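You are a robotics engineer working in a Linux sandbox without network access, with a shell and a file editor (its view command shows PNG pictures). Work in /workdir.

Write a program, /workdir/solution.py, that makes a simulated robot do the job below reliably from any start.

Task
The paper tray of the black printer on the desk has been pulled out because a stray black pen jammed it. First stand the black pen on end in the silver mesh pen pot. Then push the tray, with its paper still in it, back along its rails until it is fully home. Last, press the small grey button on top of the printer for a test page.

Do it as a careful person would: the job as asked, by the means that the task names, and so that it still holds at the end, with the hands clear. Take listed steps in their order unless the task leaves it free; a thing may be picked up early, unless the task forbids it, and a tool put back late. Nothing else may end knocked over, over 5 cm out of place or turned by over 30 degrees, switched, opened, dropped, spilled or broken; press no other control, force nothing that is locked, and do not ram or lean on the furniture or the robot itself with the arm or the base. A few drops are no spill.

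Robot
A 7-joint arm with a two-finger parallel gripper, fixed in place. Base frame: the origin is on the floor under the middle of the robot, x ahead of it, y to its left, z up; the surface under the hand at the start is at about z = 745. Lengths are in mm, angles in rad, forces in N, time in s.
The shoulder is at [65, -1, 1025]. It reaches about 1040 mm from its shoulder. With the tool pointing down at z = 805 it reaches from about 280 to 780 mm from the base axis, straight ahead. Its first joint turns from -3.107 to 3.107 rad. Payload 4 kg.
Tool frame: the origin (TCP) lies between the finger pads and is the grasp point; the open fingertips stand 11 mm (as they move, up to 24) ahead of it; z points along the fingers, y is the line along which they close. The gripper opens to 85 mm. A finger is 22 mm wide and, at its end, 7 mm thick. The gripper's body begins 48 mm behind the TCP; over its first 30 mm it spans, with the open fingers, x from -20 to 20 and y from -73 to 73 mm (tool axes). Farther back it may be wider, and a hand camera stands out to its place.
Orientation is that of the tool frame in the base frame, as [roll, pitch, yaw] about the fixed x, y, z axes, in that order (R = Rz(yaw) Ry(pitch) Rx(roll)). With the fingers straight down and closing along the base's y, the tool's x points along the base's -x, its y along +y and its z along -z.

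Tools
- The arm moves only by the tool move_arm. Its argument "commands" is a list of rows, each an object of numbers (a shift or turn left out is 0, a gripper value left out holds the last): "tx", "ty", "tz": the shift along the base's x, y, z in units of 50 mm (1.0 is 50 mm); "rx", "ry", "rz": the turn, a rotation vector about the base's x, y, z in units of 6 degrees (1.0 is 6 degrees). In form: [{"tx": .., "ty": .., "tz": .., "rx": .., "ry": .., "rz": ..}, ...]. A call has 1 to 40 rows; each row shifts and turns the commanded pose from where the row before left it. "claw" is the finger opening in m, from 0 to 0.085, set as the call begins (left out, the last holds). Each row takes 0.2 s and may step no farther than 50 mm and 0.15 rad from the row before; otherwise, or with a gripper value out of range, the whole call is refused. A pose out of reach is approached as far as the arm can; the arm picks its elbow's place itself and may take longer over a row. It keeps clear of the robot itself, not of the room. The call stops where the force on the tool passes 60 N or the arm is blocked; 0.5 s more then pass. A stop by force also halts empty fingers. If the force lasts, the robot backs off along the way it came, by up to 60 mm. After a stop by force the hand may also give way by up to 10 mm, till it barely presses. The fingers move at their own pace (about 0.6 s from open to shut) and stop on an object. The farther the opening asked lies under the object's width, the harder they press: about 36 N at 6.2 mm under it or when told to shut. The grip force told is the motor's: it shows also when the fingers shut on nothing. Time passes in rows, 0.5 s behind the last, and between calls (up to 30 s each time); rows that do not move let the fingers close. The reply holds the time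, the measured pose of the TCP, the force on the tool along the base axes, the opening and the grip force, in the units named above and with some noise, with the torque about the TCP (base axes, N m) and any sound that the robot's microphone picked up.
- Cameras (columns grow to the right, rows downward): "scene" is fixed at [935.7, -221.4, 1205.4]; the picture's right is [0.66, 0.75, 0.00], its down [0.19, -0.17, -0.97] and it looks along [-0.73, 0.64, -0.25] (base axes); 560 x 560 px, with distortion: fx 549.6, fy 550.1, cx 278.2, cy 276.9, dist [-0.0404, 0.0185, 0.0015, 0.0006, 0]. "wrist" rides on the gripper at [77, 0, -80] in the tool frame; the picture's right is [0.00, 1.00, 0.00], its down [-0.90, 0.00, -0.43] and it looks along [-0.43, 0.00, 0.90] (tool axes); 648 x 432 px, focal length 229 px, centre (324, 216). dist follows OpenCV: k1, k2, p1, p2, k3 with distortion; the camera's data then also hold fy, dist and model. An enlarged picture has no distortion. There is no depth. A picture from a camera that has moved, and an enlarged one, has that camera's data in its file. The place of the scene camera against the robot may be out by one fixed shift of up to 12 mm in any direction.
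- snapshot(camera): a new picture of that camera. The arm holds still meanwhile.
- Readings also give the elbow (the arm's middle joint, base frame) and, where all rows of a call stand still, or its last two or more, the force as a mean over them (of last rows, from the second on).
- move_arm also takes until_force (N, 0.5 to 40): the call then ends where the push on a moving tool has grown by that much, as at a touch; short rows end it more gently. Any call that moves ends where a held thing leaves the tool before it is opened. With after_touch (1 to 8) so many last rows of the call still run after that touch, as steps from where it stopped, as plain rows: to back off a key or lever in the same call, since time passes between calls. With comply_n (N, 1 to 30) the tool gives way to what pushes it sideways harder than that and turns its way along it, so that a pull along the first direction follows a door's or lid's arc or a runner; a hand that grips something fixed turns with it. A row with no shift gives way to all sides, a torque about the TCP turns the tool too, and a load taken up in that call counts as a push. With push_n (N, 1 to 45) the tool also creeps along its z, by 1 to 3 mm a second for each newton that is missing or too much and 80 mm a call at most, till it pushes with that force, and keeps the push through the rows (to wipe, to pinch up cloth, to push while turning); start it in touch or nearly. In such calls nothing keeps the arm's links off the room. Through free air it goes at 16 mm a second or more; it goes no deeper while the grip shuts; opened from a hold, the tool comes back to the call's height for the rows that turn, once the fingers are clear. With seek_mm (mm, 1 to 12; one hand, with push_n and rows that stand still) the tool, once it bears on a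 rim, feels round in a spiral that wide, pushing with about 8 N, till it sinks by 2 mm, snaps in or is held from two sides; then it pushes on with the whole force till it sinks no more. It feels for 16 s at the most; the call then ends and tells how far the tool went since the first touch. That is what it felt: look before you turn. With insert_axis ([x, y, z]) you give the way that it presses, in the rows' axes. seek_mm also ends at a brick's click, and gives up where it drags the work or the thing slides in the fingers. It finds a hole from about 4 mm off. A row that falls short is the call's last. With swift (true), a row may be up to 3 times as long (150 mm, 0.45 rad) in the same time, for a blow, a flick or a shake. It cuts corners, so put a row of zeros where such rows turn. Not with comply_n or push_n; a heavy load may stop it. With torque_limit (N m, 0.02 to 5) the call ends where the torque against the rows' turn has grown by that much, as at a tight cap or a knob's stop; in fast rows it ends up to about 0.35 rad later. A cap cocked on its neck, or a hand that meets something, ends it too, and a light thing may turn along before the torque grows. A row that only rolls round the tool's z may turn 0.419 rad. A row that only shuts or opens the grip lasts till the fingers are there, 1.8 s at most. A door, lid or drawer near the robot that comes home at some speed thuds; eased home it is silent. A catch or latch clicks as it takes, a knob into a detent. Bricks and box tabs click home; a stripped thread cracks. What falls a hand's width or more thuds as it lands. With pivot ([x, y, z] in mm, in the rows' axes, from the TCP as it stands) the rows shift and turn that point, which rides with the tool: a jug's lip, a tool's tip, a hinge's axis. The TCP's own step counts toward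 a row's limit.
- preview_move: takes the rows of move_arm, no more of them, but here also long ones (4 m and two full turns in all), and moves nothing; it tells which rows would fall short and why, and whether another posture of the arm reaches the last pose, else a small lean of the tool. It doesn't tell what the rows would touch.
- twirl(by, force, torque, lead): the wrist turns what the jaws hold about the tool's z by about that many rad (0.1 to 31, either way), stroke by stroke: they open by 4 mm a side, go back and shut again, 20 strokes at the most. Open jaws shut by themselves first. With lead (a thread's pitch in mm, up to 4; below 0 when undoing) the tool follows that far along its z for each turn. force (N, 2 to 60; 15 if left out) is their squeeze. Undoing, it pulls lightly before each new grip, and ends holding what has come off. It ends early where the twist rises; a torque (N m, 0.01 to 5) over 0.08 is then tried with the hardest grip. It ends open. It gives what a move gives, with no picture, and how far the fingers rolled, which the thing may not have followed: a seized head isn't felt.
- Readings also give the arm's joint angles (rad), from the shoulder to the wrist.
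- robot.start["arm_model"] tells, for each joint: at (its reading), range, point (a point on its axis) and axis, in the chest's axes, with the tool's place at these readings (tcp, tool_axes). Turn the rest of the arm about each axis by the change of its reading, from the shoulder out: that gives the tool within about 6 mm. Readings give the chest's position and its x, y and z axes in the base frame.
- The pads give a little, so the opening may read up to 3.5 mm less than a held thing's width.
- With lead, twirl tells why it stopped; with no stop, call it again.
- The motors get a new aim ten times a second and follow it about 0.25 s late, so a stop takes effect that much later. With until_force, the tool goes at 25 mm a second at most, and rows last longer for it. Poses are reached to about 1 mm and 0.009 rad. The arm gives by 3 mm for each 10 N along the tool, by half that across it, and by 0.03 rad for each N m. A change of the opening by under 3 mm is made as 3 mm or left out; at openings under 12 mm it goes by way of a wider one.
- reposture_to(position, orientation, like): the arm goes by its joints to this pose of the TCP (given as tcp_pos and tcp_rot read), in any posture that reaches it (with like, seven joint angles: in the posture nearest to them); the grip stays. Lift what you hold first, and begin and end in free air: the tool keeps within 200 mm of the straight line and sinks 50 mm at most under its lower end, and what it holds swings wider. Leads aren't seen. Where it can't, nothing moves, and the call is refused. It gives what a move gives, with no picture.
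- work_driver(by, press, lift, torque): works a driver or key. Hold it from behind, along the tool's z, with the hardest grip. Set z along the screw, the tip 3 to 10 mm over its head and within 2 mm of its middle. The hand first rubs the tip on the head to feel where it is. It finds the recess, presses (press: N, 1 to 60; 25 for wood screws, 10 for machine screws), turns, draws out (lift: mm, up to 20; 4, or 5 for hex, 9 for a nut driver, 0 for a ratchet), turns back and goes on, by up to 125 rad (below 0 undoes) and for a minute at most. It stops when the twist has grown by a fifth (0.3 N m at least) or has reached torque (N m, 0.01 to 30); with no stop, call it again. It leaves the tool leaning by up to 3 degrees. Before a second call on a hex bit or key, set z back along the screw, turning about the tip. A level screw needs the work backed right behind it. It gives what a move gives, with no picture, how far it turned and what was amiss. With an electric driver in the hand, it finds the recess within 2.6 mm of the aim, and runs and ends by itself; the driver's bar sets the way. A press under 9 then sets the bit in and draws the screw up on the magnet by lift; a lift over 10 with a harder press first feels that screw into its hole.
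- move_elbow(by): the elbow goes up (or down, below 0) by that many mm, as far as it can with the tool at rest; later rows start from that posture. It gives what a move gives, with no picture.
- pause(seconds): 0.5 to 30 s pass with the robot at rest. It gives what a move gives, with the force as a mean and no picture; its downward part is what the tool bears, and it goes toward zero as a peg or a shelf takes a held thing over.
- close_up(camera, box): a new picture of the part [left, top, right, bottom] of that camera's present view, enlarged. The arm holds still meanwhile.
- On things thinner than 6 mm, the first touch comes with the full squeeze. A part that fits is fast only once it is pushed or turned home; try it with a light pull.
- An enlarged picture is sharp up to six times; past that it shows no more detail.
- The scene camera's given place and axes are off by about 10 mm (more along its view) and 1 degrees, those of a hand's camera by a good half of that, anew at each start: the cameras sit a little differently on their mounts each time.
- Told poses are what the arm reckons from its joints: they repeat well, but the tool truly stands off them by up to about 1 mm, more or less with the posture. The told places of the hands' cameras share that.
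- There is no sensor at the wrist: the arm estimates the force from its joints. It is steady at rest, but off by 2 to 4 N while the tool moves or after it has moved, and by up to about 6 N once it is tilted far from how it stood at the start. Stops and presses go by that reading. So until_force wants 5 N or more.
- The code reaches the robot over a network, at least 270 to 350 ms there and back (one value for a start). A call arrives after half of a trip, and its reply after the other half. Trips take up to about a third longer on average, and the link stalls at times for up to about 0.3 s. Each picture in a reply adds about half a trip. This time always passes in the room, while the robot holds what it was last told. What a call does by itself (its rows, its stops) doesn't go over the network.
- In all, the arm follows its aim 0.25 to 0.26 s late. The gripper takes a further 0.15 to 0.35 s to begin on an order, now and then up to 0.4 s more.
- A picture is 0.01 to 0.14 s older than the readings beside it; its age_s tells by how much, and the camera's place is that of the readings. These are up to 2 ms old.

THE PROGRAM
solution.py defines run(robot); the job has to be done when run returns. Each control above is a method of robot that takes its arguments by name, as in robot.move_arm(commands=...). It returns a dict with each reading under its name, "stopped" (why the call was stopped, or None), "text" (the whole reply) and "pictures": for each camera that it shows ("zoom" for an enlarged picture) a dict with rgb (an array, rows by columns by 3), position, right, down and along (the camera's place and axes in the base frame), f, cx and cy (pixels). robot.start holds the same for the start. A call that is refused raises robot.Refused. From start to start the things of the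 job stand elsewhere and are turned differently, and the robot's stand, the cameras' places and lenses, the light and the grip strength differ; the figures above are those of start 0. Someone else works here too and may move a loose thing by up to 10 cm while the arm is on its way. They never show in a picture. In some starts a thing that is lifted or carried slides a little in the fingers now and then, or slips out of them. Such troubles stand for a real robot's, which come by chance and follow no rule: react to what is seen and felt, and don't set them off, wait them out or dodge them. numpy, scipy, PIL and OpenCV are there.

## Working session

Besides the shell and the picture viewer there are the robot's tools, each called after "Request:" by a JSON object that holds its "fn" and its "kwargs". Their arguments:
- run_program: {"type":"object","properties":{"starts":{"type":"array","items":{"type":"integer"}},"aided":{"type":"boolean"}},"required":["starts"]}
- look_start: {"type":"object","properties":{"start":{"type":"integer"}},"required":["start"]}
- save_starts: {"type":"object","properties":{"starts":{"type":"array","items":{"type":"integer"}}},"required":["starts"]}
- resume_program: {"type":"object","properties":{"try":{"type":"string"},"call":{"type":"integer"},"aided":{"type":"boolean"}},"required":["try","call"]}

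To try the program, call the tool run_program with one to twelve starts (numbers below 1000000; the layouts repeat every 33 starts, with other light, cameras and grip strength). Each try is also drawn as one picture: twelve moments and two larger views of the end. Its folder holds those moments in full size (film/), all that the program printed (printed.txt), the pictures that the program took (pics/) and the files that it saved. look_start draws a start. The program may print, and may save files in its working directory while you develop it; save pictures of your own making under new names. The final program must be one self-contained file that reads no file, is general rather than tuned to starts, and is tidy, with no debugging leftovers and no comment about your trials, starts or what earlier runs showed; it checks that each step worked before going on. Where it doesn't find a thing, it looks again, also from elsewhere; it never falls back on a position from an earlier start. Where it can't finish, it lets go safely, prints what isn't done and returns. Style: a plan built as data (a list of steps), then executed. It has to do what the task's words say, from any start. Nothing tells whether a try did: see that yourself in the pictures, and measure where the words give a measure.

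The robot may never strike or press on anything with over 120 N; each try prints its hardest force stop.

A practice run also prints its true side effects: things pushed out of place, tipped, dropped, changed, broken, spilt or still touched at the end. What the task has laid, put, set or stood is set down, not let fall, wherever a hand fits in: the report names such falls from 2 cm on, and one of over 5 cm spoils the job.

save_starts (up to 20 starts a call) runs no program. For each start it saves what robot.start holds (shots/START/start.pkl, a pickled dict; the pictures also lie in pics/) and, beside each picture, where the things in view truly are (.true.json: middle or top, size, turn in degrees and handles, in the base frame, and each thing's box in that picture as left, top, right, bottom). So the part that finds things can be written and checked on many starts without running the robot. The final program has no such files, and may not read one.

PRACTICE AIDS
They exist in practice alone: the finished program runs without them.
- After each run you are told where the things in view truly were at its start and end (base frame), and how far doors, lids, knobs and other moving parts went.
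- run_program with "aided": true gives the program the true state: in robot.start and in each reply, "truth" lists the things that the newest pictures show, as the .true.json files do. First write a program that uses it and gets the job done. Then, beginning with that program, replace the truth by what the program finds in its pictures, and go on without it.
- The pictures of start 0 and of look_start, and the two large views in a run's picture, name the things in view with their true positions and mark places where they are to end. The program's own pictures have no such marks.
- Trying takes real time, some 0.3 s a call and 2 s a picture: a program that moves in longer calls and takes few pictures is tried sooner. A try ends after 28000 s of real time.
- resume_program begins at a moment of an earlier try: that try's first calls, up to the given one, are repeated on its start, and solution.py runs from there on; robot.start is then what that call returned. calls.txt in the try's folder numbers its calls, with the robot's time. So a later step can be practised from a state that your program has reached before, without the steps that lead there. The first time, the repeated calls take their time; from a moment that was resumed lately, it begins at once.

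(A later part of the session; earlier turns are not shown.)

View /workdir/ends_046.png

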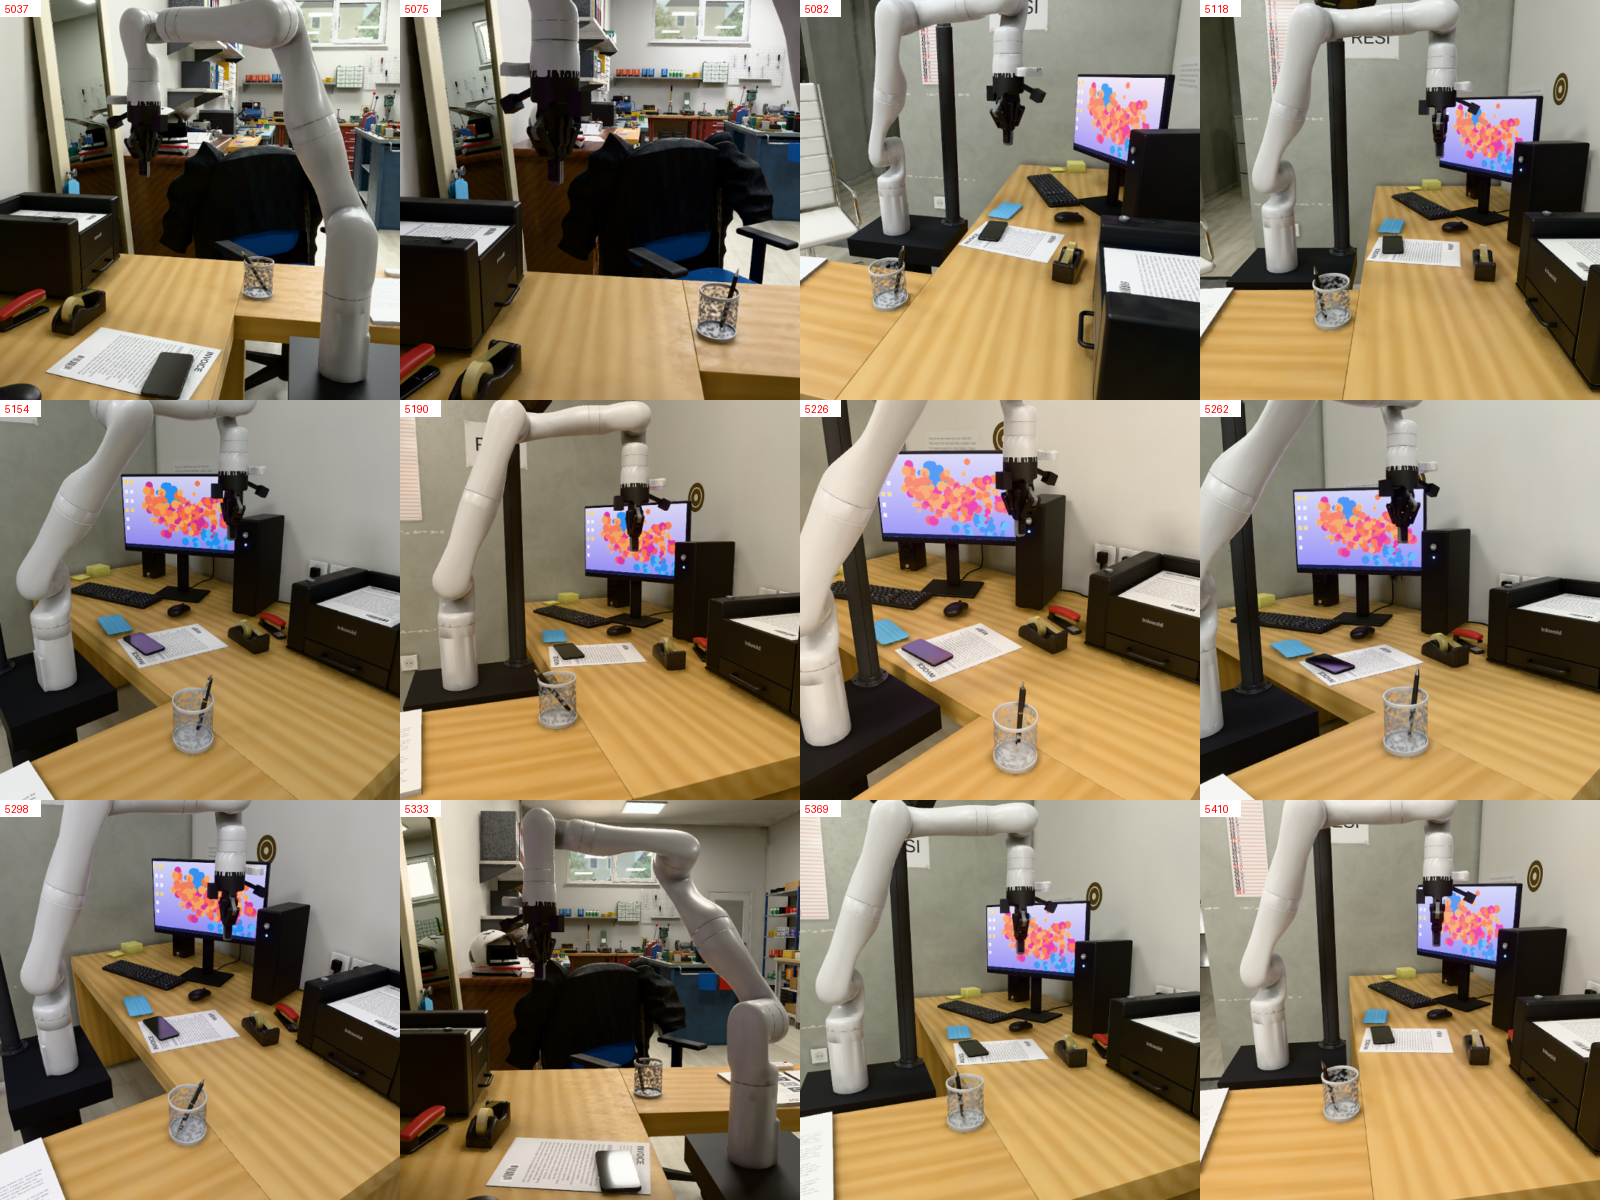

